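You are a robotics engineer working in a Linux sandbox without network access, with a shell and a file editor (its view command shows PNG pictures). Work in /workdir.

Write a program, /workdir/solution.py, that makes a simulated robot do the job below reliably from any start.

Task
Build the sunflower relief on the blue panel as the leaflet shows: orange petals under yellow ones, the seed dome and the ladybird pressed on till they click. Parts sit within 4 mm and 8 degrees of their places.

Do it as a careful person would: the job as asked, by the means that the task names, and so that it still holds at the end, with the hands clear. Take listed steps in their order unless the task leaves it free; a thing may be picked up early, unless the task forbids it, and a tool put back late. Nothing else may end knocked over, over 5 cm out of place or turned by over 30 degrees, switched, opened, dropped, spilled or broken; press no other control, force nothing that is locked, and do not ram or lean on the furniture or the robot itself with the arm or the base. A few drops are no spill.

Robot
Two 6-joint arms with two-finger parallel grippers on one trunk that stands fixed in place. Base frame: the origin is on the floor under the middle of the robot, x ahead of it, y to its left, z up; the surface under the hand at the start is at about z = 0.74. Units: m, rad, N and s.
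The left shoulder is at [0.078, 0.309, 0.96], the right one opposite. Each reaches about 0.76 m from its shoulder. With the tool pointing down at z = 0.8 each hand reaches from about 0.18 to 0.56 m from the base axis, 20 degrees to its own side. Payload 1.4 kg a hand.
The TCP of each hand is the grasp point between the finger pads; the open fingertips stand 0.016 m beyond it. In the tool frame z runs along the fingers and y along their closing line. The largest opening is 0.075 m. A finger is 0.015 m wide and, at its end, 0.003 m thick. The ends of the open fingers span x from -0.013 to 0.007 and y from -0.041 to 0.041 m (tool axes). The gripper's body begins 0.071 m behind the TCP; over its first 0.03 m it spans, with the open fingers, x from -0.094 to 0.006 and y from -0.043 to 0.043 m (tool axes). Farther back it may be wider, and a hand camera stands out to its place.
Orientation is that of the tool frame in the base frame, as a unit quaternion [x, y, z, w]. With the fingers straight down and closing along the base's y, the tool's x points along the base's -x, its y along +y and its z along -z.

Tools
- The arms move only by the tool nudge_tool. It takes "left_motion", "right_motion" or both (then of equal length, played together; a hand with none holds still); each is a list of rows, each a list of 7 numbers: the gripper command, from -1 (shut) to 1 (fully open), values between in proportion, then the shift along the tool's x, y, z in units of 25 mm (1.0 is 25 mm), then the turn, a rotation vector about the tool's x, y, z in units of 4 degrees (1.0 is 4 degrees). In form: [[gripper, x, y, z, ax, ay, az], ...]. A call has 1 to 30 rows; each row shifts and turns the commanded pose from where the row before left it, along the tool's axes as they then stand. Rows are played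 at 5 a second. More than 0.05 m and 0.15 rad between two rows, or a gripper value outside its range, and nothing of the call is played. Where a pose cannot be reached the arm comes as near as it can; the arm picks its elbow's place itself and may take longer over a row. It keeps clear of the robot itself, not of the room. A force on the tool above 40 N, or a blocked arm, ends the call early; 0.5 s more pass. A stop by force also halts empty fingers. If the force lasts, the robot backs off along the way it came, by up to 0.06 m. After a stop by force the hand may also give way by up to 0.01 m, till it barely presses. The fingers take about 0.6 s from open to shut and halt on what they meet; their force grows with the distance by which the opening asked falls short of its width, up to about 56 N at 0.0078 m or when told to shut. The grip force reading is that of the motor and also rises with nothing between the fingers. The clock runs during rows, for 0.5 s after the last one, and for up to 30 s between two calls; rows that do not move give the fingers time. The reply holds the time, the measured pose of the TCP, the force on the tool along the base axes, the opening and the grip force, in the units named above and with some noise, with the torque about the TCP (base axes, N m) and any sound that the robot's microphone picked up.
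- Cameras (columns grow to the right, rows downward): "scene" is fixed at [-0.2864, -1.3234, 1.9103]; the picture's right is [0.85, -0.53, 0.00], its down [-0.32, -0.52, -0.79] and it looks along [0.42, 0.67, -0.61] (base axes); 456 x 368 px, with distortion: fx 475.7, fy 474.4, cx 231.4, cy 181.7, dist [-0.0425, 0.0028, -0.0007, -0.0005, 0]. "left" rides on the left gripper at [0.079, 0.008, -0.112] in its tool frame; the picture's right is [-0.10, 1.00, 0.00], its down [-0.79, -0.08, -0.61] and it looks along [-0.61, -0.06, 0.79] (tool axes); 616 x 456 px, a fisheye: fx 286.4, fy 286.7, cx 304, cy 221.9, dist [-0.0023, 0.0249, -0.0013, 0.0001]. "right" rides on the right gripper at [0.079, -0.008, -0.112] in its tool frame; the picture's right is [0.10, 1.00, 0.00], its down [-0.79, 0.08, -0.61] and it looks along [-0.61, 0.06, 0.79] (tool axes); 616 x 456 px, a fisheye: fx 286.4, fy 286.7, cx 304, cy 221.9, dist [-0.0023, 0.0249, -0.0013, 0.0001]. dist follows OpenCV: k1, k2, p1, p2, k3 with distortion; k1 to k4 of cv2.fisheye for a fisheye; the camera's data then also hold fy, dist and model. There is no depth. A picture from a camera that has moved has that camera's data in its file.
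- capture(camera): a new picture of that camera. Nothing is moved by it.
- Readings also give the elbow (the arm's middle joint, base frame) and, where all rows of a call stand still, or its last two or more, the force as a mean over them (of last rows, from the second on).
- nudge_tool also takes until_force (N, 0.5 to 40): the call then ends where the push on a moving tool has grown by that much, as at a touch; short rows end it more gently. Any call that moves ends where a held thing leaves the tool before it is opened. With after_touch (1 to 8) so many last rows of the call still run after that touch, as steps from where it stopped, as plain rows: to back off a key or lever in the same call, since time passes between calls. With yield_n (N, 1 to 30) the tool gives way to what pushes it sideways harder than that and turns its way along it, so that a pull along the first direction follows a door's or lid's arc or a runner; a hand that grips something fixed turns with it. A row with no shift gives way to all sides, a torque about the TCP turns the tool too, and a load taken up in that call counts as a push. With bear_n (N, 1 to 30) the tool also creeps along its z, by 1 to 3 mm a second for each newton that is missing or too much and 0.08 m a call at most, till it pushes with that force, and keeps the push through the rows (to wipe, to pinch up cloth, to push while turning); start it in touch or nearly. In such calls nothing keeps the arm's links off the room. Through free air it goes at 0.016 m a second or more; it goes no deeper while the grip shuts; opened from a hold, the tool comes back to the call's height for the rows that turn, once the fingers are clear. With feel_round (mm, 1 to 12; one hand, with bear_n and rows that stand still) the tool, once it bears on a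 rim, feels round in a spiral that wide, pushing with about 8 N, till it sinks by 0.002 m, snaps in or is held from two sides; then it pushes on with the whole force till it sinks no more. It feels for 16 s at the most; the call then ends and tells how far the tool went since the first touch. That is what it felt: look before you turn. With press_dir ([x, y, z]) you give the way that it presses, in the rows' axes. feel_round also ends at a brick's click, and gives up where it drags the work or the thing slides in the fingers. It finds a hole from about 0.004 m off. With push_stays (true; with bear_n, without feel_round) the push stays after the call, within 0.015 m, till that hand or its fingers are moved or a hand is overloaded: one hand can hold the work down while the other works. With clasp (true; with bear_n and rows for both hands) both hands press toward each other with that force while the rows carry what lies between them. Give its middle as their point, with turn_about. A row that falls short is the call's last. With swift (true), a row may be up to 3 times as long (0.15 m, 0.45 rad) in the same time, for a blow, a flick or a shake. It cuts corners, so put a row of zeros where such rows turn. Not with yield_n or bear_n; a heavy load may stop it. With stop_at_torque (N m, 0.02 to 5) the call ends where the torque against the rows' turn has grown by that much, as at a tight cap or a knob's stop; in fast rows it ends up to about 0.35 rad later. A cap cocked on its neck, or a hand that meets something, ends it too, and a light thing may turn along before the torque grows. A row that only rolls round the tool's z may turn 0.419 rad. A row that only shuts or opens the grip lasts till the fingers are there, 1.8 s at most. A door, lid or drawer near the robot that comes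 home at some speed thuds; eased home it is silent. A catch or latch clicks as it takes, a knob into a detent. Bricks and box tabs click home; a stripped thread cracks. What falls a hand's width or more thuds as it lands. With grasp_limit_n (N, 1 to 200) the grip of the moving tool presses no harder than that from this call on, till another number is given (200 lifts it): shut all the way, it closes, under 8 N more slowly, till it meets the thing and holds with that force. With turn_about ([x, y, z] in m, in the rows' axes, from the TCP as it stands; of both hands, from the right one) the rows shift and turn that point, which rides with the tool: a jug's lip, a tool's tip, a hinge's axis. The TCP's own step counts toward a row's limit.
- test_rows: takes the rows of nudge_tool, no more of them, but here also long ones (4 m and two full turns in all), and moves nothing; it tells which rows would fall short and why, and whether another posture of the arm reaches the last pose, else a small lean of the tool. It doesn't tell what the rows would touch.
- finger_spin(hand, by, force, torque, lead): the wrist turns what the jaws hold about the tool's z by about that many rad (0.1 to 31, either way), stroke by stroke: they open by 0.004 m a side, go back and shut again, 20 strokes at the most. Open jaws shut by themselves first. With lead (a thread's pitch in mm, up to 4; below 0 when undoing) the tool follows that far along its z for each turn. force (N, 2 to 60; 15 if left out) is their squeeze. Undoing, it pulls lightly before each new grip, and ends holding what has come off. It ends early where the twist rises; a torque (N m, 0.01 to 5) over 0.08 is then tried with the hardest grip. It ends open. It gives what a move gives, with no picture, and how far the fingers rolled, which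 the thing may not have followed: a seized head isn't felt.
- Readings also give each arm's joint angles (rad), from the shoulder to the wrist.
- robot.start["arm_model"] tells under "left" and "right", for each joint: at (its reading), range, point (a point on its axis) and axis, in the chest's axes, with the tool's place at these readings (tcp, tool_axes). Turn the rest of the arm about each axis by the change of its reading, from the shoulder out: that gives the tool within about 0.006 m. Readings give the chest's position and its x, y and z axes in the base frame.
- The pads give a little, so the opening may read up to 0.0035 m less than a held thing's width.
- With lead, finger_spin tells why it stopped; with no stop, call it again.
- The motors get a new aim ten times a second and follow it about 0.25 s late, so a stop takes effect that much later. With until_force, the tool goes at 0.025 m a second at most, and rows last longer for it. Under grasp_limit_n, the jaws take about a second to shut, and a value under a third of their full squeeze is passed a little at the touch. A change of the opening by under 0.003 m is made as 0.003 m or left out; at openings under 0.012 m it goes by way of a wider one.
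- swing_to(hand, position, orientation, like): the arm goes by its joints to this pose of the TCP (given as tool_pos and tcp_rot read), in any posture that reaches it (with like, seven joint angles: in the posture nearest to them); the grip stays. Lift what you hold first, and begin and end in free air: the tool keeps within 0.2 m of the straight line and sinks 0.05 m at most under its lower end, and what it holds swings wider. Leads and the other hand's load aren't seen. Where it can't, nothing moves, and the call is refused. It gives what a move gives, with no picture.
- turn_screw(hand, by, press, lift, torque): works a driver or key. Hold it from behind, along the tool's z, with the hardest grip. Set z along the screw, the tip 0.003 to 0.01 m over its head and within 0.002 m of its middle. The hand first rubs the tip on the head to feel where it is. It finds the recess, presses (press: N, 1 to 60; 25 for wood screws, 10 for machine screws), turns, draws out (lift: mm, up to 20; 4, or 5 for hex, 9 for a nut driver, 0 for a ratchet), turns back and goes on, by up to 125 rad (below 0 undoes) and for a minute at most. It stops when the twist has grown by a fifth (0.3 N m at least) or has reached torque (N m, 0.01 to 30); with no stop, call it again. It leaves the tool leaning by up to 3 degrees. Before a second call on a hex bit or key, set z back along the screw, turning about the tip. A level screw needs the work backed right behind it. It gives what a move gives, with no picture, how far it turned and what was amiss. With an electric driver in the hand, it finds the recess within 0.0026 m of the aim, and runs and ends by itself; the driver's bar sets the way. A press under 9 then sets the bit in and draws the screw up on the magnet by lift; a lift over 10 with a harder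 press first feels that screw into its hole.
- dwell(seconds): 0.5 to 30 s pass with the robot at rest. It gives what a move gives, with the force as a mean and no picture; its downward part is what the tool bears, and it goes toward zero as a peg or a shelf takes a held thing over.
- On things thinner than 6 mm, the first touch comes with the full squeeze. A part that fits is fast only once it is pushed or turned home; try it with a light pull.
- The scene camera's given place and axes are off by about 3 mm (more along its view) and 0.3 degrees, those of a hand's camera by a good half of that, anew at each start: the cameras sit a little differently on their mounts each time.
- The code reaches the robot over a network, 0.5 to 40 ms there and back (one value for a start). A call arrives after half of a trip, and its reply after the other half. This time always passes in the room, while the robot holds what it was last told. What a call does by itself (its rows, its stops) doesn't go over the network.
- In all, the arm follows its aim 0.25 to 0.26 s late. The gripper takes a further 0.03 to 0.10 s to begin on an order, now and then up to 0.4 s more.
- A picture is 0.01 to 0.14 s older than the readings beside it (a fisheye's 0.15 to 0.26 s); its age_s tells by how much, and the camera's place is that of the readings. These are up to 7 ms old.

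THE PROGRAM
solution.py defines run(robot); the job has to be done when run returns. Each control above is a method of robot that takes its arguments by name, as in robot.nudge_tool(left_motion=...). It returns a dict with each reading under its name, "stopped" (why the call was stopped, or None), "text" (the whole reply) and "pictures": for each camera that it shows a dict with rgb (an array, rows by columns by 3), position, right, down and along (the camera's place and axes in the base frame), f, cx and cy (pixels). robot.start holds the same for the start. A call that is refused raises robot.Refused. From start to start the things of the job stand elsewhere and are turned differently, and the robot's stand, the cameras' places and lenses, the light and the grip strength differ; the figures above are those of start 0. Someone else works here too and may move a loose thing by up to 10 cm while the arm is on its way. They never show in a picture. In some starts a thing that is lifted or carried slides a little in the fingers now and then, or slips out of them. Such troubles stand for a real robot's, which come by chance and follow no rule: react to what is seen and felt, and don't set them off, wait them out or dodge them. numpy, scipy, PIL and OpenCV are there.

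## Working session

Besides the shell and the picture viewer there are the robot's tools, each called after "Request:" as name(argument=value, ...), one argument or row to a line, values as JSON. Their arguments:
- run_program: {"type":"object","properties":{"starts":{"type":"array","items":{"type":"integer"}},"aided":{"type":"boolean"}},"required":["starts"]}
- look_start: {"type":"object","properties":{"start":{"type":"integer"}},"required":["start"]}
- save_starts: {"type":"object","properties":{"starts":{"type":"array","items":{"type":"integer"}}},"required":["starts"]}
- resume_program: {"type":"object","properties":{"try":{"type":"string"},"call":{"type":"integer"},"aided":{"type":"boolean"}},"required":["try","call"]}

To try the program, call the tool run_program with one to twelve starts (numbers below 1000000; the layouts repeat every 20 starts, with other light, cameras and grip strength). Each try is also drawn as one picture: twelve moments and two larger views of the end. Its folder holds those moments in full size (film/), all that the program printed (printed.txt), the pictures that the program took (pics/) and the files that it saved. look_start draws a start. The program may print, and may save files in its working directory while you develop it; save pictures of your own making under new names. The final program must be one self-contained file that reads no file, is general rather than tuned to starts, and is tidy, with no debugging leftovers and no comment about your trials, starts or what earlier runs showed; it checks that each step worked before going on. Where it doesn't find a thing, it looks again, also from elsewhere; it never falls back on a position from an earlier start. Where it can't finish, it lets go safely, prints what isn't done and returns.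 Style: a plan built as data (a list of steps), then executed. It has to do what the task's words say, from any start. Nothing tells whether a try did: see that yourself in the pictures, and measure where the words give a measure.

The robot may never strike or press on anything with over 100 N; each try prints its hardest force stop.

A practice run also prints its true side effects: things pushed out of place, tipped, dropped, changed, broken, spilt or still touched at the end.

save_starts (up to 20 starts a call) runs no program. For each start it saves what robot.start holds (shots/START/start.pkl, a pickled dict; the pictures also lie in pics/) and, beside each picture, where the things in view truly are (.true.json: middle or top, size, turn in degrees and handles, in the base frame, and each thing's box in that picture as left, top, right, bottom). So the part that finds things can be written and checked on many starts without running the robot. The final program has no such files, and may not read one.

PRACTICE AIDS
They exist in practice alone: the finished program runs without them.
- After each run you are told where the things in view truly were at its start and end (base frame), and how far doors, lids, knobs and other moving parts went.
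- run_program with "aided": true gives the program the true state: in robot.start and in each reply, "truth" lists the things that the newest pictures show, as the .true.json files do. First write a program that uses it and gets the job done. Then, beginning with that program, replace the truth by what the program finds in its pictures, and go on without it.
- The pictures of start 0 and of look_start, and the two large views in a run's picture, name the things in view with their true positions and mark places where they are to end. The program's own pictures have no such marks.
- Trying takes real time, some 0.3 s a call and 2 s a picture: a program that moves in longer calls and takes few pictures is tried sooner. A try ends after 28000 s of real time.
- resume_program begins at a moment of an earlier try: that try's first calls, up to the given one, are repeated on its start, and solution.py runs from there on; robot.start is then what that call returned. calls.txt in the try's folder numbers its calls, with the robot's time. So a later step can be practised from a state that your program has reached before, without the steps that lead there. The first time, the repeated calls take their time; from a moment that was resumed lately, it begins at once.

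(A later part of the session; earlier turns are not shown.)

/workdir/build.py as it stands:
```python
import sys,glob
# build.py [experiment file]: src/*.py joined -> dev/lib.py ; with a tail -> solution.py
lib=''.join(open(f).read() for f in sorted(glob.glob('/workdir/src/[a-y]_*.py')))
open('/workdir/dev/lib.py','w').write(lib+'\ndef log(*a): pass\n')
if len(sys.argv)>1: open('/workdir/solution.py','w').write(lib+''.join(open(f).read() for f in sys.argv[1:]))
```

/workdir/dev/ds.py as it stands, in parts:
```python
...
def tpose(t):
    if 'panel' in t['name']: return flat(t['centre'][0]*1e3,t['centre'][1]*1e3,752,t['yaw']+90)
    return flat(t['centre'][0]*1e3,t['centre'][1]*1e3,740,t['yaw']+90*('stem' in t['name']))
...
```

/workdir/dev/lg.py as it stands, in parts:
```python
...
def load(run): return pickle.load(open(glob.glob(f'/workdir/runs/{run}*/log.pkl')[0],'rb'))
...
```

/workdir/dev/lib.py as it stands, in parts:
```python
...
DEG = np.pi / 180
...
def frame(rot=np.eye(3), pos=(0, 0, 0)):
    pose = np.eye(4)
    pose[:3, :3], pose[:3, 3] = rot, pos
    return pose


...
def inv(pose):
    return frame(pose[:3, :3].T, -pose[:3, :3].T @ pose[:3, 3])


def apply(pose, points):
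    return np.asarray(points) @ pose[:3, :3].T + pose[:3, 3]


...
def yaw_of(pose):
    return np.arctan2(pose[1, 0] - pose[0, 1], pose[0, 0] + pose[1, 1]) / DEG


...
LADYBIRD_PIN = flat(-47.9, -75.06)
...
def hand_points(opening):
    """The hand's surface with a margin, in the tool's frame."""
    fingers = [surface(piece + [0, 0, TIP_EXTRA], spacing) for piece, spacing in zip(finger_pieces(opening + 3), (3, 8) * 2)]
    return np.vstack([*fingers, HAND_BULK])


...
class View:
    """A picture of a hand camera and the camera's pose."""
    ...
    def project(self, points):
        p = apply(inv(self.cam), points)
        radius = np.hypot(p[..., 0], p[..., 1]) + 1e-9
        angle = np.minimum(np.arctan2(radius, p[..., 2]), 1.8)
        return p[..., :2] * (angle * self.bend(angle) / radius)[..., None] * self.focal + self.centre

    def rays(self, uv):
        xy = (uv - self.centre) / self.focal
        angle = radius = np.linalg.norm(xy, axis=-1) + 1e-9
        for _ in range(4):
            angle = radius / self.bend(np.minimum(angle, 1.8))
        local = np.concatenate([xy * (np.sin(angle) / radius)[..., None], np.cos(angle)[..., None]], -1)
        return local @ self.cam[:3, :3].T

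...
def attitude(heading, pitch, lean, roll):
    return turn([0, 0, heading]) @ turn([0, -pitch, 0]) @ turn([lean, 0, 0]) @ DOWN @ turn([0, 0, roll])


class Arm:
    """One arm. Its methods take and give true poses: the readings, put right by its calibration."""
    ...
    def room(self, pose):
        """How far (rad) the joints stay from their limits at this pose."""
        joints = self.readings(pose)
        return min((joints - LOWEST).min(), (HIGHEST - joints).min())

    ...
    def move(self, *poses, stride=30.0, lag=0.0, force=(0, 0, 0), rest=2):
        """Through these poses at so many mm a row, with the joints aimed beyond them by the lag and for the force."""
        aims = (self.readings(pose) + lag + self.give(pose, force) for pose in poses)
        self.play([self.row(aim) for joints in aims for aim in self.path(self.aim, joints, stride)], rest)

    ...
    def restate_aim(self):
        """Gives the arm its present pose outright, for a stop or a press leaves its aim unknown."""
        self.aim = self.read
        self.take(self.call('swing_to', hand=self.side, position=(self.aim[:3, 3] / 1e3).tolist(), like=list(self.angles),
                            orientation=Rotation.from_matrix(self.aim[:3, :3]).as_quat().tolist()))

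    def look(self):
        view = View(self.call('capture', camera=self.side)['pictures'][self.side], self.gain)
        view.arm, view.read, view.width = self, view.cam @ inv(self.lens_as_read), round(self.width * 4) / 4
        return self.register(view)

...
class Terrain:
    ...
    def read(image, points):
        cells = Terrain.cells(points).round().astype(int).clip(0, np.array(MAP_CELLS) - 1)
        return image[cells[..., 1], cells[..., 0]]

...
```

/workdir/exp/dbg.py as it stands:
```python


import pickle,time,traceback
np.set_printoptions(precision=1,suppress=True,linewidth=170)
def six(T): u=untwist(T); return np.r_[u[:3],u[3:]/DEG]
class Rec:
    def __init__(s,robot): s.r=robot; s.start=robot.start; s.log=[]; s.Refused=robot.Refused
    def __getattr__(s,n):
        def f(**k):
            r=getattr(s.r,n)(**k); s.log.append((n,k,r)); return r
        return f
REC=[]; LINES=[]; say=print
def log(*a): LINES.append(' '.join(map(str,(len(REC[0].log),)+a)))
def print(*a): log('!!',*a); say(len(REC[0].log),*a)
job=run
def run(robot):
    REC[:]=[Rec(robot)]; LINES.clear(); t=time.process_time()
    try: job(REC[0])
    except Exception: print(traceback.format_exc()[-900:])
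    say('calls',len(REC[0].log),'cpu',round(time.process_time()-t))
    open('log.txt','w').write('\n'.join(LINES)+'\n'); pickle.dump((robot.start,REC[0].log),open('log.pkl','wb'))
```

```bash
cd /workdir && cat src/c_vision.py
```

```text
# ---------------------------------------------------------------- vision

def sample(image, uv, how=cv2.INTER_LINEAR):
    return cv2.remap(image, uv.astype(np.float32), None, how, borderMode=cv2.BORDER_CONSTANT)


def square(side):
    return np.ones((side, side), np.uint8)


def opened(mask, side):
    """What is left of the mask without its narrow bits."""
    return cv2.morphologyEx(mask.astype(np.uint8), cv2.MORPH_OPEN, square(side))


def tint(rgb):
    """Colour shares and, weakly, brightness: a shadow changes this little."""
    total = np.maximum(rgb, 0).sum(-1, keepdims=True) + 12
    return np.concatenate([(rgb + 4) / total, 0.09 * np.log(total)], -1)


TINTS = tint(COLOURS)
FAINT = np.eye(len(COLOURS), dtype=bool)  # pairs of colours between which no edge can be relied on
FAINT[[BROWN, BROWN, TAN], [BLACK, TAN, ORANGE]] = True
FAINT |= FAINT.T
SWELL = 0.5  # px by which light and blur may widen or narrow all that a picture shows

# A fitted pose, its information matrix, and the share and the number of outline points that bear it out.
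# Where next to nothing of the outline can be seen, the guess stands: full support, but no count.
Fit = namedtuple('Fit', 'pose info support count')


class View:
    """A picture of a hand camera and the camera's pose."""

    def __init__(self, picture, gain=1.0):
        self.rgb = (picture['rgb'] * gain).astype(np.float32)
        self.focal = np.array([picture['f'], picture['fy']])
        self.centre = np.array([picture['cx'], picture['cy']])
        self.dist = picture['dist']
        axes = Rotation.from_matrix(np.c_[picture['right'], picture['down'], picture['along']])
        self.cam = frame(axes.as_matrix(), np.array(picture['position']) * 1e3)
        rows, cols = np.indices(self.rgb.shape[:2])
        self.free = (np.hypot(cols - self.centre[0], rows - self.centre[1]) < 1.1 * self.focal[0]).astype(np.float32)
        self.free[:3] = self.free[-3:] = self.free[:, :3] = self.free[:, -3:] = 0

    def bend(self, angle):
        return np.polyval([*self.dist[3::-1], 1], angle * angle)

    def project(self, points):
        p = apply(inv(self.cam), points)
        radius = np.hypot(p[..., 0], p[..., 1]) + 1e-9
        angle = np.minimum(np.arctan2(radius, p[..., 2]), 1.8)
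        return p[..., :2] * (angle * self.bend(angle) / radius)[..., None] * self.focal + self.centre

    def rays(self, uv):
        xy = (uv - self.centre) / self.focal
        angle = radius = np.linalg.norm(xy, axis=-1) + 1e-9
        for _ in range(4):
            angle = radius / self.bend(np.minimum(angle, 1.8))
        local = np.concatenate([xy * (np.sin(angle) / radius)[..., None], np.cos(angle)[..., None]], -1)
        return local @ self.cam[:3, :3].T

    def cast(self, scene, rays):
        """Distance and colour of what each ray meets first; the table where it meets nothing."""
        depth, colour = np.full(len(rays), np.inf), np.full(len(rays), GREY)
        for model, pose in scene:
            eye, local = apply(inv(pose), self.cam[:3, 3]), rays @ pose[:3, :3]
            to = model.centres - eye
            passing = (to ** 2).sum(1) - (local @ to.T) ** 2 < model.radii ** 2
            for i in np.flatnonzero(passing.any(0)):
                solid, near = model.solids[i], np.flatnonzero(passing[:, i])
                distance = solid.hit(eye, local[near])
                colour[near[distance < depth[near]]] = solid.colour
                depth[near] = np.minimum(depth[near], distance)
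        return depth, colour

    def profiles(self, uv, normal, steps):
        """The colours at these steps along the normals, on strips 3 px wide, and which of them are in the picture."""
        at, tangent = uv[:, None] + steps[:, None] * normal[:, None], (normal[:, ::-1] * [-1, 1])[:, None]
        rgb = sum(sample(self.rgb, at + side * tangent, cv2.INTER_CUBIC) for side in (-1, 0, 1)) / 3
        return rgb, sample(self.free, at, cv2.INTER_NEAREST)

    def colour_edges(self, uv, normal, before, after, reach):
        """Offsets along the normals to where one colour gives way to another, and which were found."""
        steps = np.arange(-reach - 3.5, reach + 3.51, 0.5)
        rgb, free = self.profiles(uv, normal, steps)
        rgb *= 100 / rgb.sum(-1).mean(1).clip(25, 100)[:, None, None]
        change, tints = TINTS[before] - TINTS[after], tint(rgb)
        share = np.einsum('ntc,nc->nt', tints - TINTS[after][:, None], change / (change ** 2).sum(1)[:, None])
        ahead, behind = flanks(share.clip(-0.25, 1.25))
        # In deep shade the darker side takes on the hue of the lighter one, and only the brightness tells them apart.
        fall = np.subtract(*flanks(tints[..., 3])) * np.sign(change[:, 3:]) * (abs(change[:, 3:]) > 0.015)
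        shade = (fall / 0.07).clip(0, 1) * np.where(change[:, 3:] > 0, ahead, 1 - behind).clip(0, 1)
        score = np.maximum(ahead - behind, 0.5 * (ahead - behind) + 0.4 * shade)
        score *= free[:, 3:-11] * free[:, 11:-3]
        rows, best = np.arange(len(uv)), (score * (1 - 0.3 * (steps[7:-7] / reach) ** 2)).argmax(1)
        window = rgb[rows[:, None], best[:, None] + np.arange(15)]
        first, second = window[:, 1:4].mean(1), window[:, 11:14].mean(1)
        scatter = 50 ** 2 * np.eye(3) + sum(0.16 * side[:, :, None] * side[:, None] for side in (first, second))
        profile = (window @ np.linalg.solve(scatter, (first - second)[..., None]))[..., 0]
        slope = profile[:, :-2] - profile[:, 2:]
        place, sharp = peak(slope[:, :-2] + 2 * slope[:, 1:-1] + slope[:, 2:])
        found = sharp & (score[rows, best] > 0.3) & (np.linalg.norm(first - second, axis=1) > 8)
        return steps[best] + 0.5 * (place + 2), found

    def dark_lines(self, uv, normal, reach):
        """Offsets along the normals to a thin printed line, and which were found."""
        steps = np.arange(-reach - 2.5, reach + 2.51, 0.5)
        rgb, free = self.profiles(uv, normal, steps)
        light = np.log(rgb[..., 1:].sum(-1).clip(0) + 7)
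        light = (light[:, :-2] + 2 * light[:, 1:-1] + light[:, 2:]) / 4
        dip = np.minimum(light[:, :-8], light[:, 8:]) - light[:, 4:-4]
        place, sharp = peak(((light[:, :-8] + light[:, 8:]) / 2 - light[:, 4:-4]) * (dip > -0.02))
        deep = dip[np.arange(len(uv)), place.round().astype(int)] > 0.02
        return steps[5] + 0.5 * place, sharp & deep & free.all(1)

    def edges(self, model, pose, others, reach):
        """Points of the visible outline, their normals, how far off the picture has them, if at all, and which are rims."""
        points, ways, printed = model.outline(apply(inv(pose), self.cam[:3, 3]), 2.5 / self.focal[0])
        placed = apply(pose, points)
        uv = self.project(placed)
        normal = unit(self.project(apply(pose, points + 0.05 * ways)) - uv)[:, ::-1] * [1, -1]
        probes = uv[:, None] + np.array([-2.5, -0.3, 0.3, 2.5])[:, None] * normal[:, None]
        depth, colour = self.cast([(model, pose), *others], self.rays(probes).reshape(-1, 3))
        depth, colour = depth.reshape(-1, 4), colour.reshape(-1, 4)
        distance = np.linalg.norm(placed - self.cam[:3, 3], axis=1)
        seen = (depth[:, 1:3].min(1) > distance - 8) & (depth[:, 1:3].max(1) > distance - 1)
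        seen &= (colour[:, 0] == colour[:, 1]) & (colour[:, 2] == colour[:, 3])
        seen &= sample(self.free, probes, cv2.INTER_NEAREST).min(1) > 0
        seen &= np.where(printed, (colour == BLUE).all(1), ~FAINT[colour[:, 1], colour[:, 2]])
        offset, found = np.zeros(len(uv)), np.zeros(len(uv), bool)
        lines, steps = seen & printed, seen & ~printed
        if lines.any():
            offset[lines], found[lines] = self.dark_lines(uv[lines], normal[lines], reach)
        if steps.any():
            offset[steps], found[steps] = self.colour_edges(uv[steps], normal[steps], *colour[steps, 1:3].T, reach)
        return points[seen], normal[seen], offset[seen], found[seen], steps[seen]

    def fit(self, model, guess, others, sigma, reaches):
        """The pose near the guess (sigma: how near) at which the model's outline lies on the picture's edges."""
        pose, prior = guess, np.diag(np.r_[sigma, SWELL] ** -2.0)
        for reach in reaches:
            points, normal, offset, found, rim = self.edges(model, pose, others, reach)
            if found.sum() < max(8, 0.3 * len(found)):
                return Fit(guess, 0 * prior[:6, :6], float(len(found) < 16), 0)
            points, normal, offset = points[found], normal[found], offset[found]
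            uv = self.project(apply(pose, points))
            shift = np.stack([((self.project(apply(pose, points + 0.01 * axis)) - uv) * normal).sum(1) / 0.01
                              for axis in np.eye(3)], 1)
            slope, rest = np.c_[shift, np.cross(points, shift), rim[found]], offset
            for scale in (reach / 2, reach / 4, max(0.3, reach / 8)):
                weight = 1 / (scale ** 2 + rest ** 2) / 3
                info = slope.T @ (slope * weight[:, None])
                step = np.linalg.solve(info + prior, slope.T @ (weight * offset) - prior @ np.r_[untwist(inv(guess) @ pose), 0])
                rest = offset - slope @ step
            pose = pose @ twist(step[:6])
        good = int((abs(rest) < 1.0).sum())
        return Fit(pose, (info - np.outer(info[6], info[6]) / (info + prior)[6, 6])[:6, :6], good / len(found), good)

    def colours_at(self, points, scene):
        """The picture's colours at these points, and whether nothing of the scene stands before them."""
        uv, to = self.project(points), points - self.cam[:3, 3]
        distance = np.linalg.norm(to, axis=-1)
        depth = self.cast(scene, unit(to).reshape(-1, 3))[0].reshape(distance.shape)
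        return sample(self.rgb, uv), (sample(self.free, uv, cv2.INTER_NEAREST) > 0) & (depth > distance - 3)

    def slot_depth(self, kind, pose, others):
        """How much darker the part is where its slot belongs than beside it; a middling value if it is hidden."""
        x, y = np.meshgrid(np.linspace(-3, 3, 5), np.linspace(-3.5, 3.5, 15))
        rgb, clear = self.colours_at(apply(pose, np.stack([x + kind.slot, y, 0 * x + 8.3], -1)), others)
        light = np.log(rgb.sum(-1).mean(1) + 10)
        dips = np.minimum(light[:-8], light[8:]) - light[4:-4]
        return dips.max() if clear.all() else 0.1

    def ladybird_likeness(self, pose, others):
        """How well the spots, the seam and the head match at this pose, from -1 to 1."""
        points, normals, black = LADYBIRD_PATTERN
        facing = (unit(apply(inv(pose), self.cam[:3, 3]) - points) * normals).sum(1) > 0.35
        rgb, shown = self.colours_at(apply(pose, points[facing])[None], others)
        if not shown.any():
            return 0.0
        light, black = rgb[shown][:, 0], black[facing][shown[0]]
        dark = 1 - np.minimum(light / (np.percentile(light, 40) + 1), 1)
        return unit(dark - dark.mean()) @ unit(black - black.mean())

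    def table_colour(self):
        """The colour of the bare table, which is the darker share of what lies in front of the robot."""
        x, y = np.meshgrid(np.arange(300, 700, 6.0), np.arange(-550, 350, 6.0))
        points = np.stack([x, y, 0 * x + TABLE_Z], -1)
        rgb, clear = self.colours_at(points, [self.hand])
        rgb = rgb[clear & (unit(points - self.cam[:3, 3])[..., 2] < -0.5)]
        return np.median(rgb[np.argsort(rgb.sum(1))[len(rgb) // 10:len(rgb) // 2]], 0)

    def clutter_votes(self, known):
        """For each pixel: 1 where it shows something unknown, -2 where a bare top or a known thing, else 0."""
        rows, cols = self.free.shape
        uv = np.stack(np.meshgrid(np.arange(1.5, cols, 4), np.arange(1.5, rows, 4)), -1)

        def covered(scene):
            mask = (self.cast(scene, self.rays(uv).reshape(-1, 3))[0] < np.inf).reshape(uv.shape[:2])
            return cv2.resize(cv2.dilate(mask.astype(np.uint8), square(5)), (cols, rows)) > 0

        hsv = cv2.cvtColor(cv2.GaussianBlur(self.rgb, (5, 5), 0) + 8, cv2.COLOR_RGB2HSV)
        shown = (self.free > 0) & ~covered([self.hand])
        bright, tinged = hsv[..., 2] > 1.7 * COLOURS[GREY].max() + 14, hsv[..., 1] > 0.28
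        coloured_top = cv2.dilate(opened(tinged & ~bright & shown, 21), square(9)) > 0
        odd = opened((bright | (tinged & ~coloured_top)) & shown & ~covered(known), 3)
        return np.where(cv2.dilate(odd, square(9)) > 0, 1.0, -2.0 * shown).astype(np.float32)


class PlanView:
    """A picture laid out on a level plane, as hue, saturation and brightness against the table's."""

    def __init__(self, view, scene, height, grid):
        self.view, self.grid, self.corner = view, grid, view.cam[:2, 3] - 450
        x, y = np.meshgrid(*(np.arange(0, 900, grid) + start for start in self.corner))
        points = np.stack([x, y, np.full(x.shape, height)], -1)
        self.rays = unit(points - view.cam[:3, 3])
        self.clear = self.inside(view.colours_at(points[::2, ::2], scene)[1]) & (self.rays[..., 2] < -0.33)
        self.rgb = cv2.GaussianBlur(sample(view.rgb, view.project(points)), (3, 3), 0)
        hsv = cv2.cvtColor(self.rgb + 2, cv2.COLOR_RGB2HSV)
        self.hue, self.saturation, self.value = hsv[..., 0], hsv[..., 1], hsv[..., 2] / COLOURS[GREY].max()

    def enlarged(self, coarse):
        return cv2.resize(coarse.astype(np.uint8), self.rays.shape[1::-1], interpolation=cv2.INTER_NEAREST)

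    def inside(self, coarse):
        return cv2.erode(self.enlarged(coarse), square(3)) > 0

    def set_against(self, scene, colour):
        """Keeps this colour only where it stands out from what the scene has there."""
        rays = self.rays[::2, ::2]
        behind = self.view.cast(scene, rays.reshape(-1, 3))[1].reshape(rays.shape[:2])
        own, other = (np.linalg.norm(tint(self.rgb) - TINTS[c], axis=-1) for c in (colour, self.enlarged(behind)))
        self.saturation[other < own] = 0
        self.clear &= self.inside(~FAINT[colour][behind])

    def coloured_like(self, kind):
        hue = (self.hue - kind.hues[0]) % 360 < kind.hues[1] - kind.hues[0]
        bright = (self.value > kind.values[0]) & (self.value < kind.values[1])
        return (hue & bright & (self.saturation > kind.saturation) & self.clear).astype(np.uint8)

    def lacks(self, kind, pose):
        """Whether the place is in plain sight and the kind's colour isn't there."""
        cells = (apply(pose, kind.points)[None, :, :2] - self.corner) / self.grid
        near = cv2.dilate(self.coloured_like(kind), square(9))
        return sample(cv2.erode(self.clear.astype(np.uint8), square(9)), cells).all() and sample(near, cells).mean() < 0.4

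    def guesses(self, kind, gaps=3):
        """Level poses at which the kind's footprint covers a patch of its colour, with gaps of so many cells filled."""
        own = cv2.morphologyEx(self.coloured_like(kind), cv2.MORPH_CLOSE, square(gaps))
        size = int(kind.radius / self.grid) + 6
        votes = np.pad(np.where(own > 0, 1.0, -1.0 * self.clear), 2 * size).astype(np.float32)
        area = kind.footprint(0, size, self.grid).sum()
        yaws = np.arange(0, max(kind.symmetry, 1), min(300 / kind.radius, 30))
        stencils = [stencil(kind, yaw, size, self.grid) for yaw in yaws]
        for x, y, w, h, cells in cv2.connectedComponentsWithStats(own)[2][1:]:
            if not 0.35 * area < cells < min(7 * area, 3 * area + 2500):
                continue
            patch = votes[y:y + h + 4 * size, x:x + w + 4 * size]
            scores = np.stack([cv2.matchTemplate(patch, weights, cv2.TM_CCORR) for weights in stencils])
            for _ in range(max(1, int(cells / area + 0.3))):
                turned, row, col = np.unravel_index(scores.argmax(), scores.shape)
                shown = abs(patch[row:, col:][:2 * size + 1, :2 * size + 1] * stencils[turned])
                if scores[turned, row, col] < max(0.3, 0.5 * shown.sum()):
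                    break
                yield flat(*(self.corner + self.grid * np.array([x + col - size, y + row - size])), 0, yaws[turned])
                near = np.hypot(*(np.indices(scores.shape[1:]) - np.array([row, col])[:, None, None]))
                scores[:, near < np.sqrt(area) / 2] = 0


@lru_cache(None)
def stencil(kind, yaw, size, grid):
    """Weights that ask for the kind's colour on its footprint and for another one around it."""
    inside = kind.footprint(yaw, size, grid)
    around = cv2.dilate(inside, square(9)) - cv2.dilate(inside, square(3))
    return (0.6 * inside / inside.sum() - 0.4 * around / around.sum()).astype(np.float32)


def flanks(rows):
    """For each place along the rows, the mean just before it and the mean just after it."""
    return (rows[:, 3:-11] + rows[:, 5:-9]) / 2, (rows[:, 9:-5] + rows[:, 11:-3]) / 2


def peak(rows):
    """Place of each row's maximum to a fraction of a step, and whether it is a true peak."""
    index, best = np.arange(len(rows)), rows[:, 1:-1].argmax(1) + 1
    left, middle, right = (rows[index, best + d] for d in (-1, 0, 1))
    fraction = 0.5 * (left - right) / np.minimum(left - 2 * middle + right, -1e-9)
    return best + fraction.clip(-1, 1), (middle >= left) & (middle >= right)
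```

```bash
cd /workdir/dev && export OMP_NUM_THREADS=1 OPENBLAS_NUM_THREADS=1 && cat ed.py && cat > lb.py <<'E'
from ds import *
import glob
for d in sorted(sum((glob.glob(f'/workdir/runs/{a}*') for a in sys.argv[1:]),[])):
    st,log=pickle.load(open(d+'/log.pkl','rb'))
    P=None; out=[]
    for i,(n,k,r) in enumerate(log):
        T=r.get('truth') or []
        for t in T:
            if 'panel' in t['name']: P=tpose(t); pi=i
        if n!='capture': continue
        for t in T:
            if 'lady' in t['name'] and P is not None:
                o=inv(P@LADYBIRD_PIN)@tpose(t)
                if np.hypot(*o[:2,3])<15: out.append((i,pi,np.round(o[:2,3],1).tolist(),round(yaw_of(o),1),t['foot_top_z'],t['tilt']))
    print(d[14:],len(log),out[-2:])
print([ (len(r.get('truth') or []),[t['name'][:8] for t in r.get('truth') or []]) for n,k,r in log if n=='capture'][-1])
E
python lb.py 024 025
```

```text
def sub(f,a,b):
    f='/workdir/src/'+{'a':'a_geom','b':'b_models','c':'c_vision','d':'d_arm','e':'e_world','f':'f_plan','g':'g_build'}[f]+'.py'
    s=open(f).read(); assert s.count(a)==1,(f,a[:80],s.count(a)); open(f,'w').write(s.replace(a,b))
def cut(f,a,z,b):
    """replace from a up to (not including) z"""
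    f='/workdir/src/'+{'a':'a_geom','b':'b_models','c':'c_vision','d':'d_arm','e':'e_world','f':'f_plan','g':'g_build'}[f]+'.py'
    s=open(f).read(); assert s.count(a)==1,(f,a[:80],s.count(a)); i=s.index(a); j=s.index(z,i+1) if z else len(s); open(f,'w').write(s[:i]+b+s[j:])
024_start1015 724 []
024_start2017 852 []
024_start3018 628 []
024_start4019 648 []
024_start5009 673 []
024_start6004 753 []
024_start7001 673 []
024_start8002 871 []
025_start1118 772 []
025_start1219 853 []
025_start1300 1033 []
025_start1412 610 []
025_start1513 996 []
025_start1610 772 []
(16, ['blue rel', 'orange p', 'orange p', 'orange p', 'orange p', 'orange p', 'orange p', 'yellow p', 'yellow p', 'yellow p', 'yellow p', 'yellow p', 'yellow p', 'green le', 'green le', 'flower s'])
```

View /workdir/runs/025_start1118/film.png

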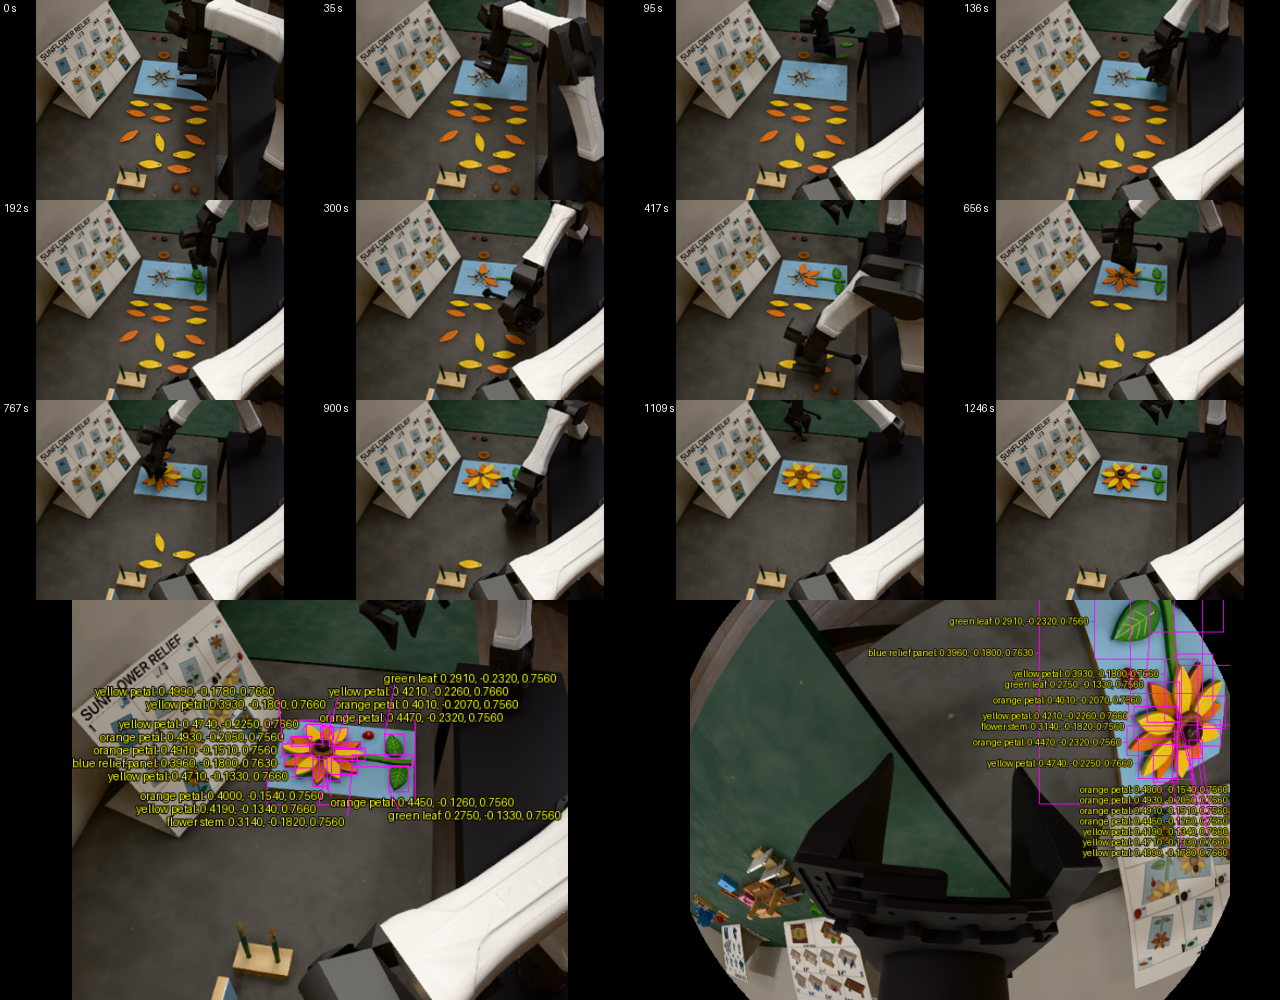

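```bash
cd /workdir && ls runs/025_start1118/film; ls runs/025_start1118/pics | tail; tail -5 runs/025_start1118/calls.txt | cut -c1-200; ls shots | head -30; python -c "
import json,glob
f=sorted(glob.glob('shots/0/pics/*.true.json'))
print(f)
for x in f[:1]:
    T=json.load(open(x))
    print(json.dumps(T)[:3000])
"
```

```text
00_0s.png
01_35s.png
02_95s.png
03_136s.png
04_192s.png
05_300s.png
06_417s.png
07_656s.png
08_767s.png
09_900s.png
10_1109s.png
11_1246s.png
808_right.json
808_right.png
815_right.json
815_right.png
817_right.json
817_right.png
829_right.json
829_right.png
831_right.json
831_right.png
768 1234.3 s nudge_tool
769 1234.4 s capture
770 1239.8 s nudge_tool
771 1239.9 s capture
772 1246.1 s nudge_tool
0
1
10
11
12
13
14
15
16
17
18
19
2
3
4
5
6
7
8
9
['shots/0/pics/000_left.true.json', 'shots/0/pics/000_right.true.json', 'shots/0/pics/000_scene.true.json']
{"time_s": 0.0, "things": [{"name": "blue relief panel", "centre": [0.495, -0.189, 0.763], "size": [0.22, 0.31, 0.046], "yaw": -93.0, "tilt": 0, "foot_top_z": [0.74, 0.786], "box": [-12, 186, 104, 307]}, {"name": "orange petal", "centre": [0.571, -0.015, 0.744], "size": [0.08, 0.031, 0.009], "yaw": -85.0, "tilt": 0, "foot_top_z": [0.74, 0.749], "box": [95, 275, 123, 289]}, {"name": "orange petal", "centre": [0.681, 0.234, 0.744], "size": [0.08, 0.031, 0.009], "yaw": -175.0, "tilt": 0, "foot_top_z": [0.74, 0.749]}, {"name": "orange petal", "centre": [0.562, 0.208, 0.744], "size": [0.08, 0.031, 0.009], "yaw": -59.0, "tilt": 0, "foot_top_z": [0.74, 0.749]}, {"name": "orange petal", "centre": [0.371, 0.104, 0.745], "size": [0.08, 0.031, 0.009], "yaw": 8.0, "tilt": 0, "foot_top_z": [0.74, 0.749], "box": [93, 170, 122, 218]}, {"name": "orange petal", "centre": [0.67, 0.022, 0.744], "size": [0.08, 0.031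, 0.009], "yaw": 17.0, "tilt": 0, "foot_top_z": [0.74, 0.749], "box": [127, 300, 144, 322]}, {"name": "orange petal", "centre": [0.758, 0.113, 0.744], "size": [0.08, 0.031, 0.009], "yaw": -81.0, "tilt": 0, "foot_top_z": [0.74, 0.749]}, {"name": "yellow petal", "centre": [0.37, 0.037, 0.745], "size": [0.08, 0.031, 0.009], "yaw": 159.0, "tilt": 0, "foot_top_z": [0.74, 0.749], "box": [73, 176, 90, 219]}, {"name": "yellow petal", "centre": [0.379, 0.194, 0.744], "size": [0.08, 0.031, 0.009], "yaw": 105.0, "tilt": 0, "foot_top_z": [0.74, 0.749], "box": [134, 184, 175, 207]}, {"name": "yellow petal", "centre": [0.467, 0.017, 0.744], "size": [0.08, 0.031, 0.009], "yaw": -119.0, "tilt": 0, "foot_top_z": [0.74, 0.749], "box": [79, 233, 114, 255]}, {"name": "yellow petal", "centre": [0.498, 0.102, 0.745], "size": [0.08, 0.031, 0.009], "yaw": 17.0, "tilt": 0, "foot_top_z": [0.74, 0.749], "box": [120, 238, 149, 273]}, {"name": "yellow petal", "centre": [0.467, 0.22, 0.744], "size": [0.08, 0.031, 0.009], "yaw": -159.0, "tilt": 0, "foot_top_z": [0.74, 0.749], "box": [169, 223, 190, 249]}, {"name": "green leaf", "centre": [0.364, -0.4, 0.744], "size": [0.073, 0.042, 0.009], "yaw": -18.0, "tilt": 0, "foot_top_z": [0.74, 0.749], "box": [-29, 195, -14, 222]}, {"name": "green leaf", "centre": [0.419, -0.52, 0.744], "size": [0.073, 0.042, 0.009], "yaw": 102.0, "tilt": 0, "foot_top_z": [0.74, 0.749], "box": [-33, 223, -22, 236]}, {"name": "flower stem", "centre": [0.54, -0.346, 0.744], "size": [0.019, 0.132, 0.008], "yaw": -86.0, "tilt": 0, "foot_top_z": [0.74, 0.749], "box": [6, 243, 37, 283]}, {"name": "seed ring", "centre": [0.659, -0.501, 0.744], "size": [0.058, 0.058, 0.008], "yaw": 119.0, "tilt": 0, "foot_top_z": [0.74, 0.748], "box": [11, 283, 27, 299]}]}
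```

```bash
cd /workdir && ls runs | head -30; ls v | head -80; ls exp dev
```

```text
002_start1
003_start6
004_start6
005_start16
005_start5
005_start6
005_start8
006_start5
007_start5
008_start12
008_start3
008_start4
008_start7
009_start16
009_start19
010_start13
010_start16
010_start19
011_start0
011_start1
011_start2
011_start3
011_start4
011_start5
011_start6
011_start7
011_start8
011_start9
012_start10
012_start11
a.png
b.png
d16_0.png
d16_1.png
d16_10.png
d16_11.png
d16_12.png
d16_13.png
d16_14.png
d16_15.png
d16_16.png
d16_17.png
d16_18.png
d16_19.png
d16_2.png
d16_20.png
d16_21.png
d16_22.png
d16_23.png
d16_24.png
d16_25.png
d16_26.png
d16_27.png
d16_28.png
d16_29.png
d16_3.png
d16_30.png
d16_31.png
d16_32.png
d16_33.png
d16_34.png
d16_35.png
d16_36.png
d16_37.png
d16_38.png
d16_39.png
d16_4.png
d16_40.png
d16_41.png
d16_5.png
d16_6.png
d16_7.png
d16_8.png
d16_9.png
d5_0.png
d5_1.png
d5_10.png
d5_11.png
d5_12.png
d5_13.png
d5_14.png
d5_15.png
d5_16.png
d5_17.png
d5_18.png
d5_19.png
d5_2.png
d5_20.png
d5_21.png
d5_22.png
d5_23.png
d5_24.png
d5_25.png
d5_26.png
d5_27.png
d5_28.png
d5_29.png
d5_3.png
d5_30.png
d5_31.png
d5_32.png
d5_33.png
d5_34.png
d5_35.png
d5_36.png
d5_37.png
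d5_38.png
d5_39.png
d5_4.png
d5_40.png
dev:
armcal.py
base0.py
bm.py
bm2.py
cal1.py
cal2.py
cal3.py
cal4.py
cal5.pkl
cal5.py
chk.py
d1.py
d2.py
d3.py
ds.py
ed.py
fr.py
fr2.py
fr3.py
g1.py
k1.py
l1.py
l2.py
lb.py
lg.py
lib.py
lib_old.py
lib_prev.py
m1.py
m10.py
m11.py
m12.py
m13.py
m14.py
m15.py
m16.py
m17.py
m18.py
m19.py
m2.py
m3.py
m4.py
m5.py
m6.py
m7.py
m8.py
m9.py
mk.py
ortho.npy
ov.py
p1.py
p2.py
p3.py
p4.py
p5.py
p6.py
parts1.py
poses1.pkl
pv.py
r1.py
rp.py
shape.py
small.pkl
small.py
st.py
sv.py
sw.py
sw2.py
sw3.py
sw4.py
sw5.py
t1.py
t10.py
t11.py
t12.py
t14.py
t15.py
t16.py
t17.py
t2.py
t3.py
t4.py
t5.py
t6.py
t7.py
t8.py
t9.py
vis0.py

exp:
dbg.py
e1.py
e10.py
e11.py
e2.py
e3.py
e4.py
e5.py
e6.py
e7.py
e8.py
e9.py
rec.py
```

```bash
cd /workdir && ls v | grep -v '^d[0-9]' | tr '\n' ' '; ls runs/002_start1/pics runs/003_start6/pics runs/004_start6/pics | grep png | tr '\n' ' '; ls pics | head
```

```text
a.png b.png e0.png e1.png e10.png e11.png e12.png e13.png e14.png e15.png e16.png e17.png e18.png e19.png e2.png e20.png e21.png e22.png e23.png e24.png e25.png e26.png e27.png e28.png e29.png e3.png e30.png e31.png e4.png e5.png e6.png e7.png e8.png e9.png m4.png m_left0.png m_left1.png m_right0.png m_right1.png m_scene.png s_dome.png s_lady.png s_leaf.png s_petal.png s_ring.png s_stem.png 000_left.png 000_right.png 000_scene.png 000_left.png 000_right.png 000_scene.png 006_right.png 008_right.png 010_right.png 013_right.png 015_right.png 017_right.png 019_right.png 021_right.png 000_left.png 000_right.png 000_scene.png 003_right.png 012_right.png 016_right.png 019_right.png 022_right.png 026_right.png 029_right.png 032_right.png 036_right.png 039_right.png 042_right.png 046_right.png 049_right.png 052_right.png 056_right.png 059_right.png 062_right.png 066_right.png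 069_right.png 072_right.png 076_right.png 079_right.png 082_right.png 086_right.png 089_right.png 092_right.png 096_right.png 099_right.png 102_right.png 106_right.png 109_right.png 112_right.png 116_right.png 119_right.png 122_right.png 126_right.png 129_right.png 132_right.png 136_right.png 139_right.png 142_right.png 146_right.png 149_right.png 152_right.png 156_right.png 159_right.png 162_right.png 166_right.png 169_right.png 
```

```bash
cd /workdir && python -c "
import cv2,glob,numpy as np
fs=sorted(glob.glob('runs/003_start6/pics/0[0-2]*_right.png'))[1:]
ims=[cv2.imread(f) for f in fs]
ims=[cv2.resize(i,None,fx=.6,fy=.6,interpolation=cv2.INTER_AREA) for i in ims]
for i,f in zip(ims,fs): cv2.putText(i,f[-13:-4],(5,20),0,.6,(0,255,255),2)
while len(ims)%4: ims.append(ims[0]*0)
cv2.imwrite('v/a.png',np.vstack([np.hstack(ims[i:i+4]) for i in range(0,len(ims),4)]))
"
```

```text
(no output)
```

View /workdir/v/a.png

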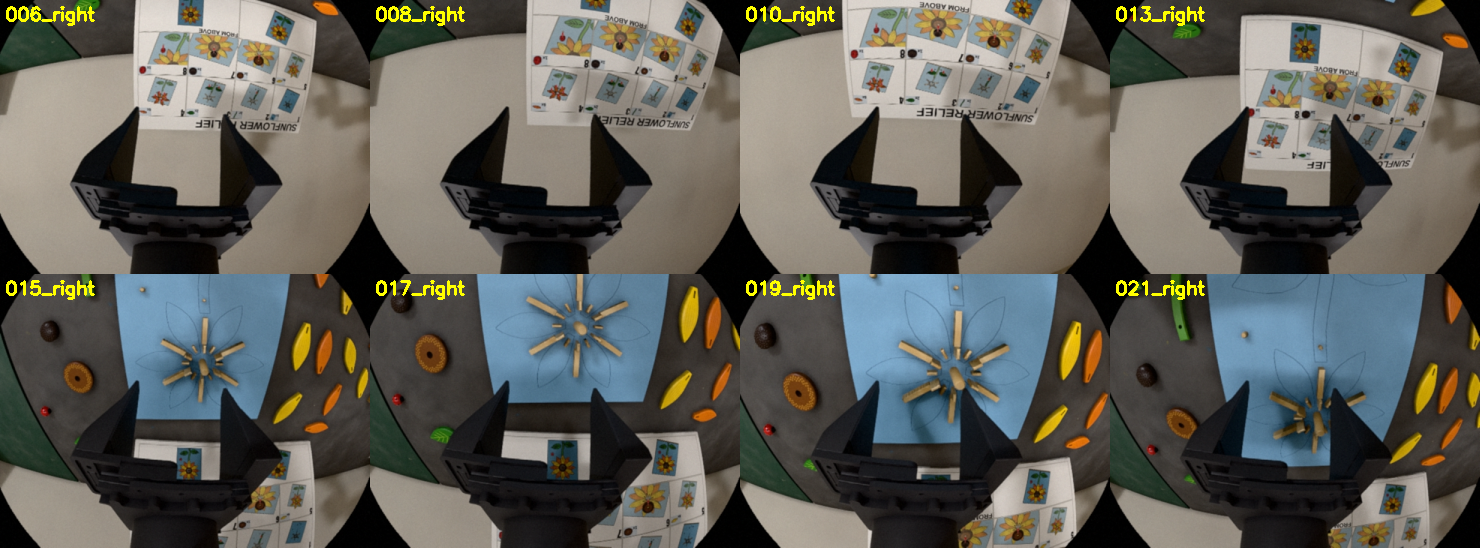

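```bash
cd /workdir && python -c "
import cv2,glob,numpy as np
def c(f,x,y,r,s):
    im=cv2.imread('runs/003_start6/pics/%s_right.png'%f)
    im=cv2.copyMakeBorder(im,100,100,100,100,0)[y+100-r:y+100+r,x+100-r:x+100+r]
    im=cv2.resize(im,(s,s),interpolation=cv2.INTER_CUBIC)[::-1,::-1]
    return np.clip(im*1.4,0,255).astype(np.uint8)
cv2.imwrite('v/a.png',np.hstack([c('013',325,72,42,500),c('013',275,155,50,500),c('010',262,80,50,500)]))
"
```

```text
(no output)
```

View /workdir/v/a.png

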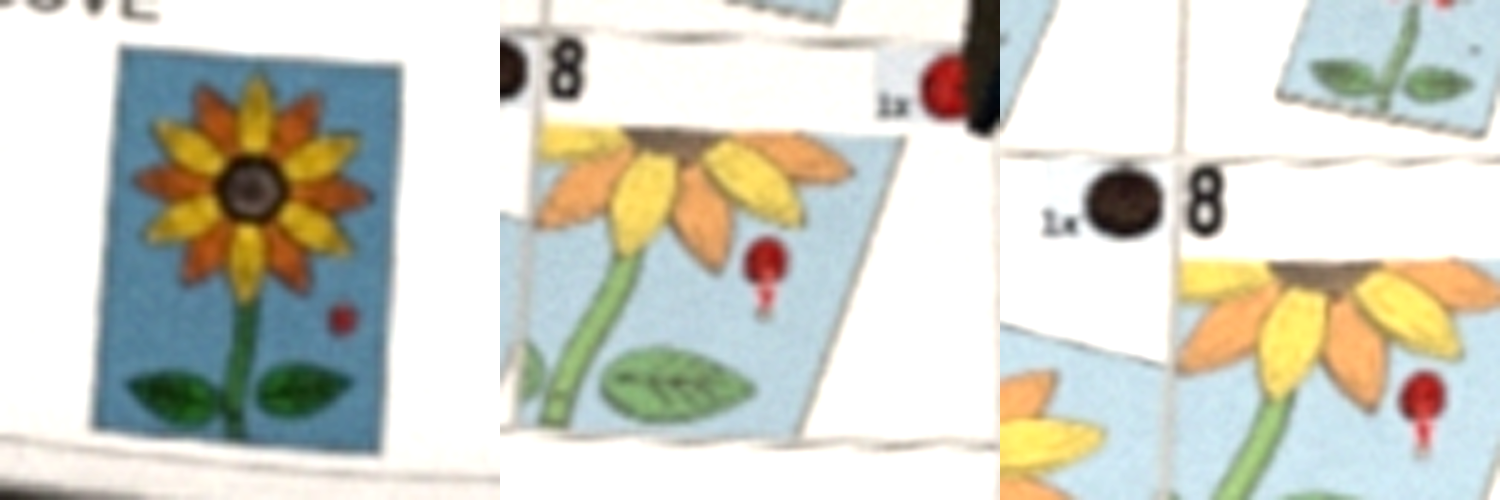

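```bash
cd /workdir/dev && export OMP_NUM_THREADS=1 OPENBLAS_NUM_THREADS=1 && cat > lf.py <<'E'
from ds import *
import json
def V(n):
    j=json.load(open(f'/workdir/runs/003_start6/pics/{n}_right.json'))
    j=j.get('camera',j); 
    j['rgb']=cv2.imread(f'/workdir/runs/003_start6/pics/{n}_right.png')[...,::-1]
    j.setdefault('f',j.get('fx'))
    return View(j)
print(open('/workdir/runs/003_start6/pics/013_right.json').read()[:600])
def tri(obs):
    A=0;b=0
    for n,uv in obs:
        v=V(n); r=v.rays(np.array(uv,float)); M=np.eye(3)-np.outer(r,r); A=A+M; b=b+M@v.cam[:3,3]
    p=np.linalg.solve(A,b); return p,[np.round(V(n).project(p)-uv,1) for n,uv in obs],[np.linalg.norm(V(n).cam[:3,3]-p) for n,uv in obs]
print(tri([('013',(272,153)),('010',(227.6,50.4)),('006',(270.5,74)),('008',(320,60))]))
for n in ('006','008','010','013','015','017'): print(n,V(n).cam[:3,3],V(n).cam[:3,2])
print(V('013').rays(np.array([309.5,60.2])))
E
python lf.py; cat ../runs/003_start6/printed.txt | head -30
```

```text
{"position": [0.364, -0.2073, 0.9608], "right": [-0.0602, 0.9951, -0.0784], "down": [0.0383, 0.0807, 0.996], "along": [0.9975, 0.057, -0.0429], "f": 286.4, "cx": 304.0, "cy": 221.9, "fy": 286.7, "dist": [-0.0023, 0.0249, -0.0013, 0.0001], "model": "fisheye", "age_s": 0.216}
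(array([ 679.68, -237.09,  870.66]), [array([-4.6, -1.7]), array([-1. , -0.8]), array([3.3, 1.2]), array([2. , 1.4])], [np.float64(329.6428469312329), np.float64(328.72169596549503), np.float64(368.91471336382193), np.float64(317.3006004580863)])
006 [ 364.7 -206.7 1060.3] [ 1.    0.06 -0.04]
008 [ 393.7 -257.5 1006.6] [0.99 0.06 0.12]
010 [ 392.3 -158.2 1009.4] [0.99 0.06 0.13]
013 [ 364.  -207.3  960.8] [ 1.    0.06 -0.04]
015 [ 319.6 -207.6  973.4] [ 0.61  0.06 -0.79]
017 [ 381.4 -207.2  943.8] [ 0.62  0.06 -0.78]
[ 0.82  0.02 -0.57]
[{'name': 'blue relief panel', 'centre': [0.362, -0.175, 0.763], 'size': [0.22, 0.31, 0.046], 'yaw': -88.0, 'tilt': 0, 'foot_top_z': [0.74, 0.786]}, {'name': 'orange petal', 'centre': [0.235, -0.012, 0.745], 'size': [0.08, 0.031, 0.009], 'yaw': 2.0, 'tilt': 0, 'foot_top_z': [0.74, 0.749]}, {'name': 'orange petal', 'centre': [0.372, 0.038, 0.745], 'size': [0.08, 0.031, 0.009], 'yaw': -173.0, 'tilt': 0, 'foot_top_z': [0.74, 0.749]}, {'name': 'orange petal', 'centre': [0.329, 0.21, 0.744], 'size': [0.08, 0.031, 0.009], 'yaw': 89.0, 'tilt': 0, 'foot_top_z': [0.74, 0.749]}, {'name': 'orange petal', 'centre': [0.241, 0.136, 0.744], 'size': [0.08, 0.031, 0.009], 'yaw': 152.0, 'tilt': 0, 'foot_top_z': [0.74, 0.749]}, {'name': 'orange petal', 'centre': [0.546, 0.124, 0.744], 'size': [0.08, 0.031, 0.009], 'yaw': 92.0, 'tilt': 0, 'foot_top_z': [0.74, 0.749]}, {'name': 'orange petal', 'centre': [0.467, 0.121, 0.745], 'size': [0.08, 0.031, 0.009], 'yaw': -3.0, 'tilt': 0, 'foot_top_z': [0.74, 0.749]}, {'name': 'yellow petal', 'centre': [0.257, 0.056, 0.745], 'size': [0.08, 0.031, 0.009], 'yaw': -179.0, 'tilt': 0, 'foot_top_z': [0.74, 0.749]}, {'name': 'yellow petal', 'centre': [0.234, 0.257, 0.744], 'size': [0.08, 0.031, 0.009], 'yaw': -2.0, 'tilt': 0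, 'foot_top_z': [0.74, 0.749]}, {'name': 'yellow petal', 'centre': [0.373, -0.016, 0.745], 'size': [0.08, 0.031, 0.009], 'yaw': 2.0, 'tilt': 0, 'foot_top_z': [0.74, 0.749]}, {'name': 'yellow petal', 'centre': [0.364, 0.114, 0.744], 'size': [0.08, 0.031, 0.009], 'yaw': -141.0, 'tilt': 0, 'foot_top_z': [0.74, 0.749]}, {'name': 'yellow petal', 'centre': [0.494, 0.002, 0.744], 'size': [0.08, 0.031, 0.009], 'yaw': -26.0, 'tilt': 0, 'foot_top_z': [0.74, 0.749]}, {'name': 'yellow petal', 'centre': [0.414, 0.206, 0.744], 'size': [0.08, 0.031, 0.009], 'yaw': -155.0, 'tilt': 0, 'foot_top_z': [0.74, 0.749]}, {'name': 'green leaf', 'centre': [0.224, -0.409, 0.744], 'size': [0.073, 0.042, 0.009], 'yaw': 55.0, 'tilt': 0, 'foot_top_z': [0.74, 0.749]}, {'name': 'green leaf', 'centre': [0.605, -0.413, 0.744], 'size': [0.073, 0.042, 0.009], 'yaw': -80.0, 'tilt': 0, 'foot_top_z': [0.74, 0.749]}, {'name': 'flower stem', 'centre': [0.252, -0.329, 0.744], 'size': [0.019, 0.132, 0.008], 'yaw': -88.0, 'tilt': 0, 'foot_top_z': [0.74, 0.749]}]
['Refused', 'start']
== nudge0 0.2421584129333496 ['stopped', 'text', 'time', 'left_tool_pos', 'left_tcp_rot', 'left_ft_force', 'left_mean force', 'left_torque', 'left_width', 'left_grasp_force', 'left_joint angles', 'left_elbow', 'right_tool_pos', 'right_tcp_rot', 'right_ft_force', 'right_mean force', 'right_torque', 'right_width', 'right_grasp_force', 'right_joint angles', 'right_elbow', "right joints allow a turn about the tool's z of", 'chest position', 'chest axes', 'truth', 'pictures'] []
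time: 0.7
left_tool_pos: [0.3252, 0.0846, 0.9558]
left_tcp_rot: [-0.001, 1.0, 0.002, 0.003]
left_ft_force: [0.6, 0.5, 0.5]
left_mean force: [0.41, -0.13, -0.18]
left_torque: [0.0, -0.03, -0.04]
left_width: 0.0749
left_grasp_force: 0.1
left_joint angles: [0.611, 0.403, 0.0, 1.433, 1.302, 1.578, 0.613]
left_elbow: [0.161, 0.2288, 1.2031]
right_tool_pos: [0.3058, -0.1356, 0.9569]
right_tcp_rot: [0.0, 1.0, 0.006, 0.002]
right_ft_force: [0.0, -0.9, -0.3]
right_mean force: [0.11, 0.38, -0.01]
right_torque: [-0.01, -0.02, -0.02]
right_width: 0.0749
right_grasp_force: 0.1
right_joint angles: [0.511, 0.229, 0.0, 1.662, 1.243, 1.562, 0.513]
right_elbow: [0.129, -0.2612, 1.2169]
right joints allow a turn about the tool's z of: [1.571, -2.618]
chest position: [-0.0001, -0.0001, 0.96]
chest axes: [[1.0, 0.0, 0.0], [0.0, 1.0, 0.0], [0.0, 0.0, 1.0]]
== nudge0 0.4396207332611084 ['stopped', 'text', 'time', 'left_tool_pos', 'left_tcp_rot', 'left_ft_force', 'left_mean force', 'left_torque', 'left_width', 'left_grasp_force', 'left_joint angles', 'left_elbow', 'right_tool_pos', 'right_tcp_rot', 'right_ft_force', 'right_mean force', 'right_torque', 'right_width', 'right_grasp_force', 'right_joint angles', 'right_elbow', "right joints allow a turn about the tool's z of", 'chest position', 'chest axes', 'truth', 'pictures'] []
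time: 1.4
left_tool_pos: [0.3252, 0.0846, 0.9558]
left_tcp_rot: [-0.001, 1.0, 0.002, 0.003]
left_ft_force: [-0.3, -0.1, 0.2]
```

Request:
look_start(
  start=6,
)

```text
time: 0.0
left_tool_pos: [0.325, 0.0844, 0.9558]
left_tcp_rot: [-0.001, 1.0, 0.002, 0.003]
left_ft_force: [-0.5, -0.2, -0.2]
left_torque: [-0.02, 0.01, 0.03]
left_width: 0.0749
left_grasp_force: 0.0
left_joint angles: [0.611, 0.403, 0.0, 1.433, 1.302, 1.578, 0.613]
left_elbow: [0.161, 0.2288, 1.2031]
right_tool_pos: [0.3057, -0.1355, 0.9569]
right_tcp_rot: [0.0, 1.0, 0.006, 0.002]
right_ft_force: [-0.4, -0.2, 0.1]
right_torque: [0.05, 0.03, -0.03]
right_width: 0.0749
right_grasp_force: 0.0
right_joint angles: [0.511, 0.229, 0.0, 1.662, 1.243, 1.562, 0.513]
right_elbow: [0.129, -0.2612, 1.2169]
chest position: [-0.0001, -0.0001, 0.96]
chest axes: [[1.0, 0.0, 0.0], [0.0, 1.0, 0.0], [0.0, 0.0, 1.0]]
pictures: runs/026_start6/pics/000_scene.png, runs/026_start6/pics/000_right.png, runs/026_start6/pics/000_left.png
```

```bash
cd /workdir && cat > exp/e12.py <<'E'

def job(robot):
    arm=Arm(robot,'right')
    def at(target,pitch,d,side=0,up=0):
        rot=attitude(0,pitch*DEG,0,0)
        cam=np.array(target)-d*rot[:,2]+[0,side,0]-up*rot[:,0]
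        return frame(rot,cam-rot@[79,-8,-112])
    A,B=(680,-237,871),(618,-201,784)
    poses=[at(A,80,200),at(A,80,150,0,-15),at(A,80,125,0,-15),at(A,80,125,6,-20),at(A,80,125,-6,-12),at(B,80,170,0,0),at(B,80,135,0,0),at(B,80,135,5,-5),at(B,80,135,-5,-3),at(B,80,125,2,-8),at(B,80,170,0,20)]
    for p in poses:
        say(p[:3,3],arm.room(p))
        try: arm.move(p,stride=15,rest=4)
        except Trouble as t: say(t); arm.restate_aim()
        arm.look()
E
python build.py exp/dbg.py exp/e12.py && cd dev && python -c "
from lib import *
for target,d,up in (((680,-237,871),125,-20),((618,-201,784),125,-8),((618,-201,784),135,0)):
    rot=attitude(0,80*DEG,0,0); cam=np.array(target)-d*rot[:,2]-up*rot[:,0]; T=frame(rot,cam-rot@[79,-8,-112])
    P=apply(T,hand_points(75)); print(cam.round(),T[:3,3].round(),((P-[680,-237,871])@[-.81,0,.58]).min(),P[:,2].min())
"
```

```text
[ 553. -237.  873.] [ 677. -229.  931.] 18.29063825359933 834.1955828736241
[ 494. -201.  798.] [ 618. -193.  856.] 23.217039927641782 759.0132759097705
[ 485. -201.  807.] [ 609. -193.  866.] 35.64540994020373 768.6282197105375
```

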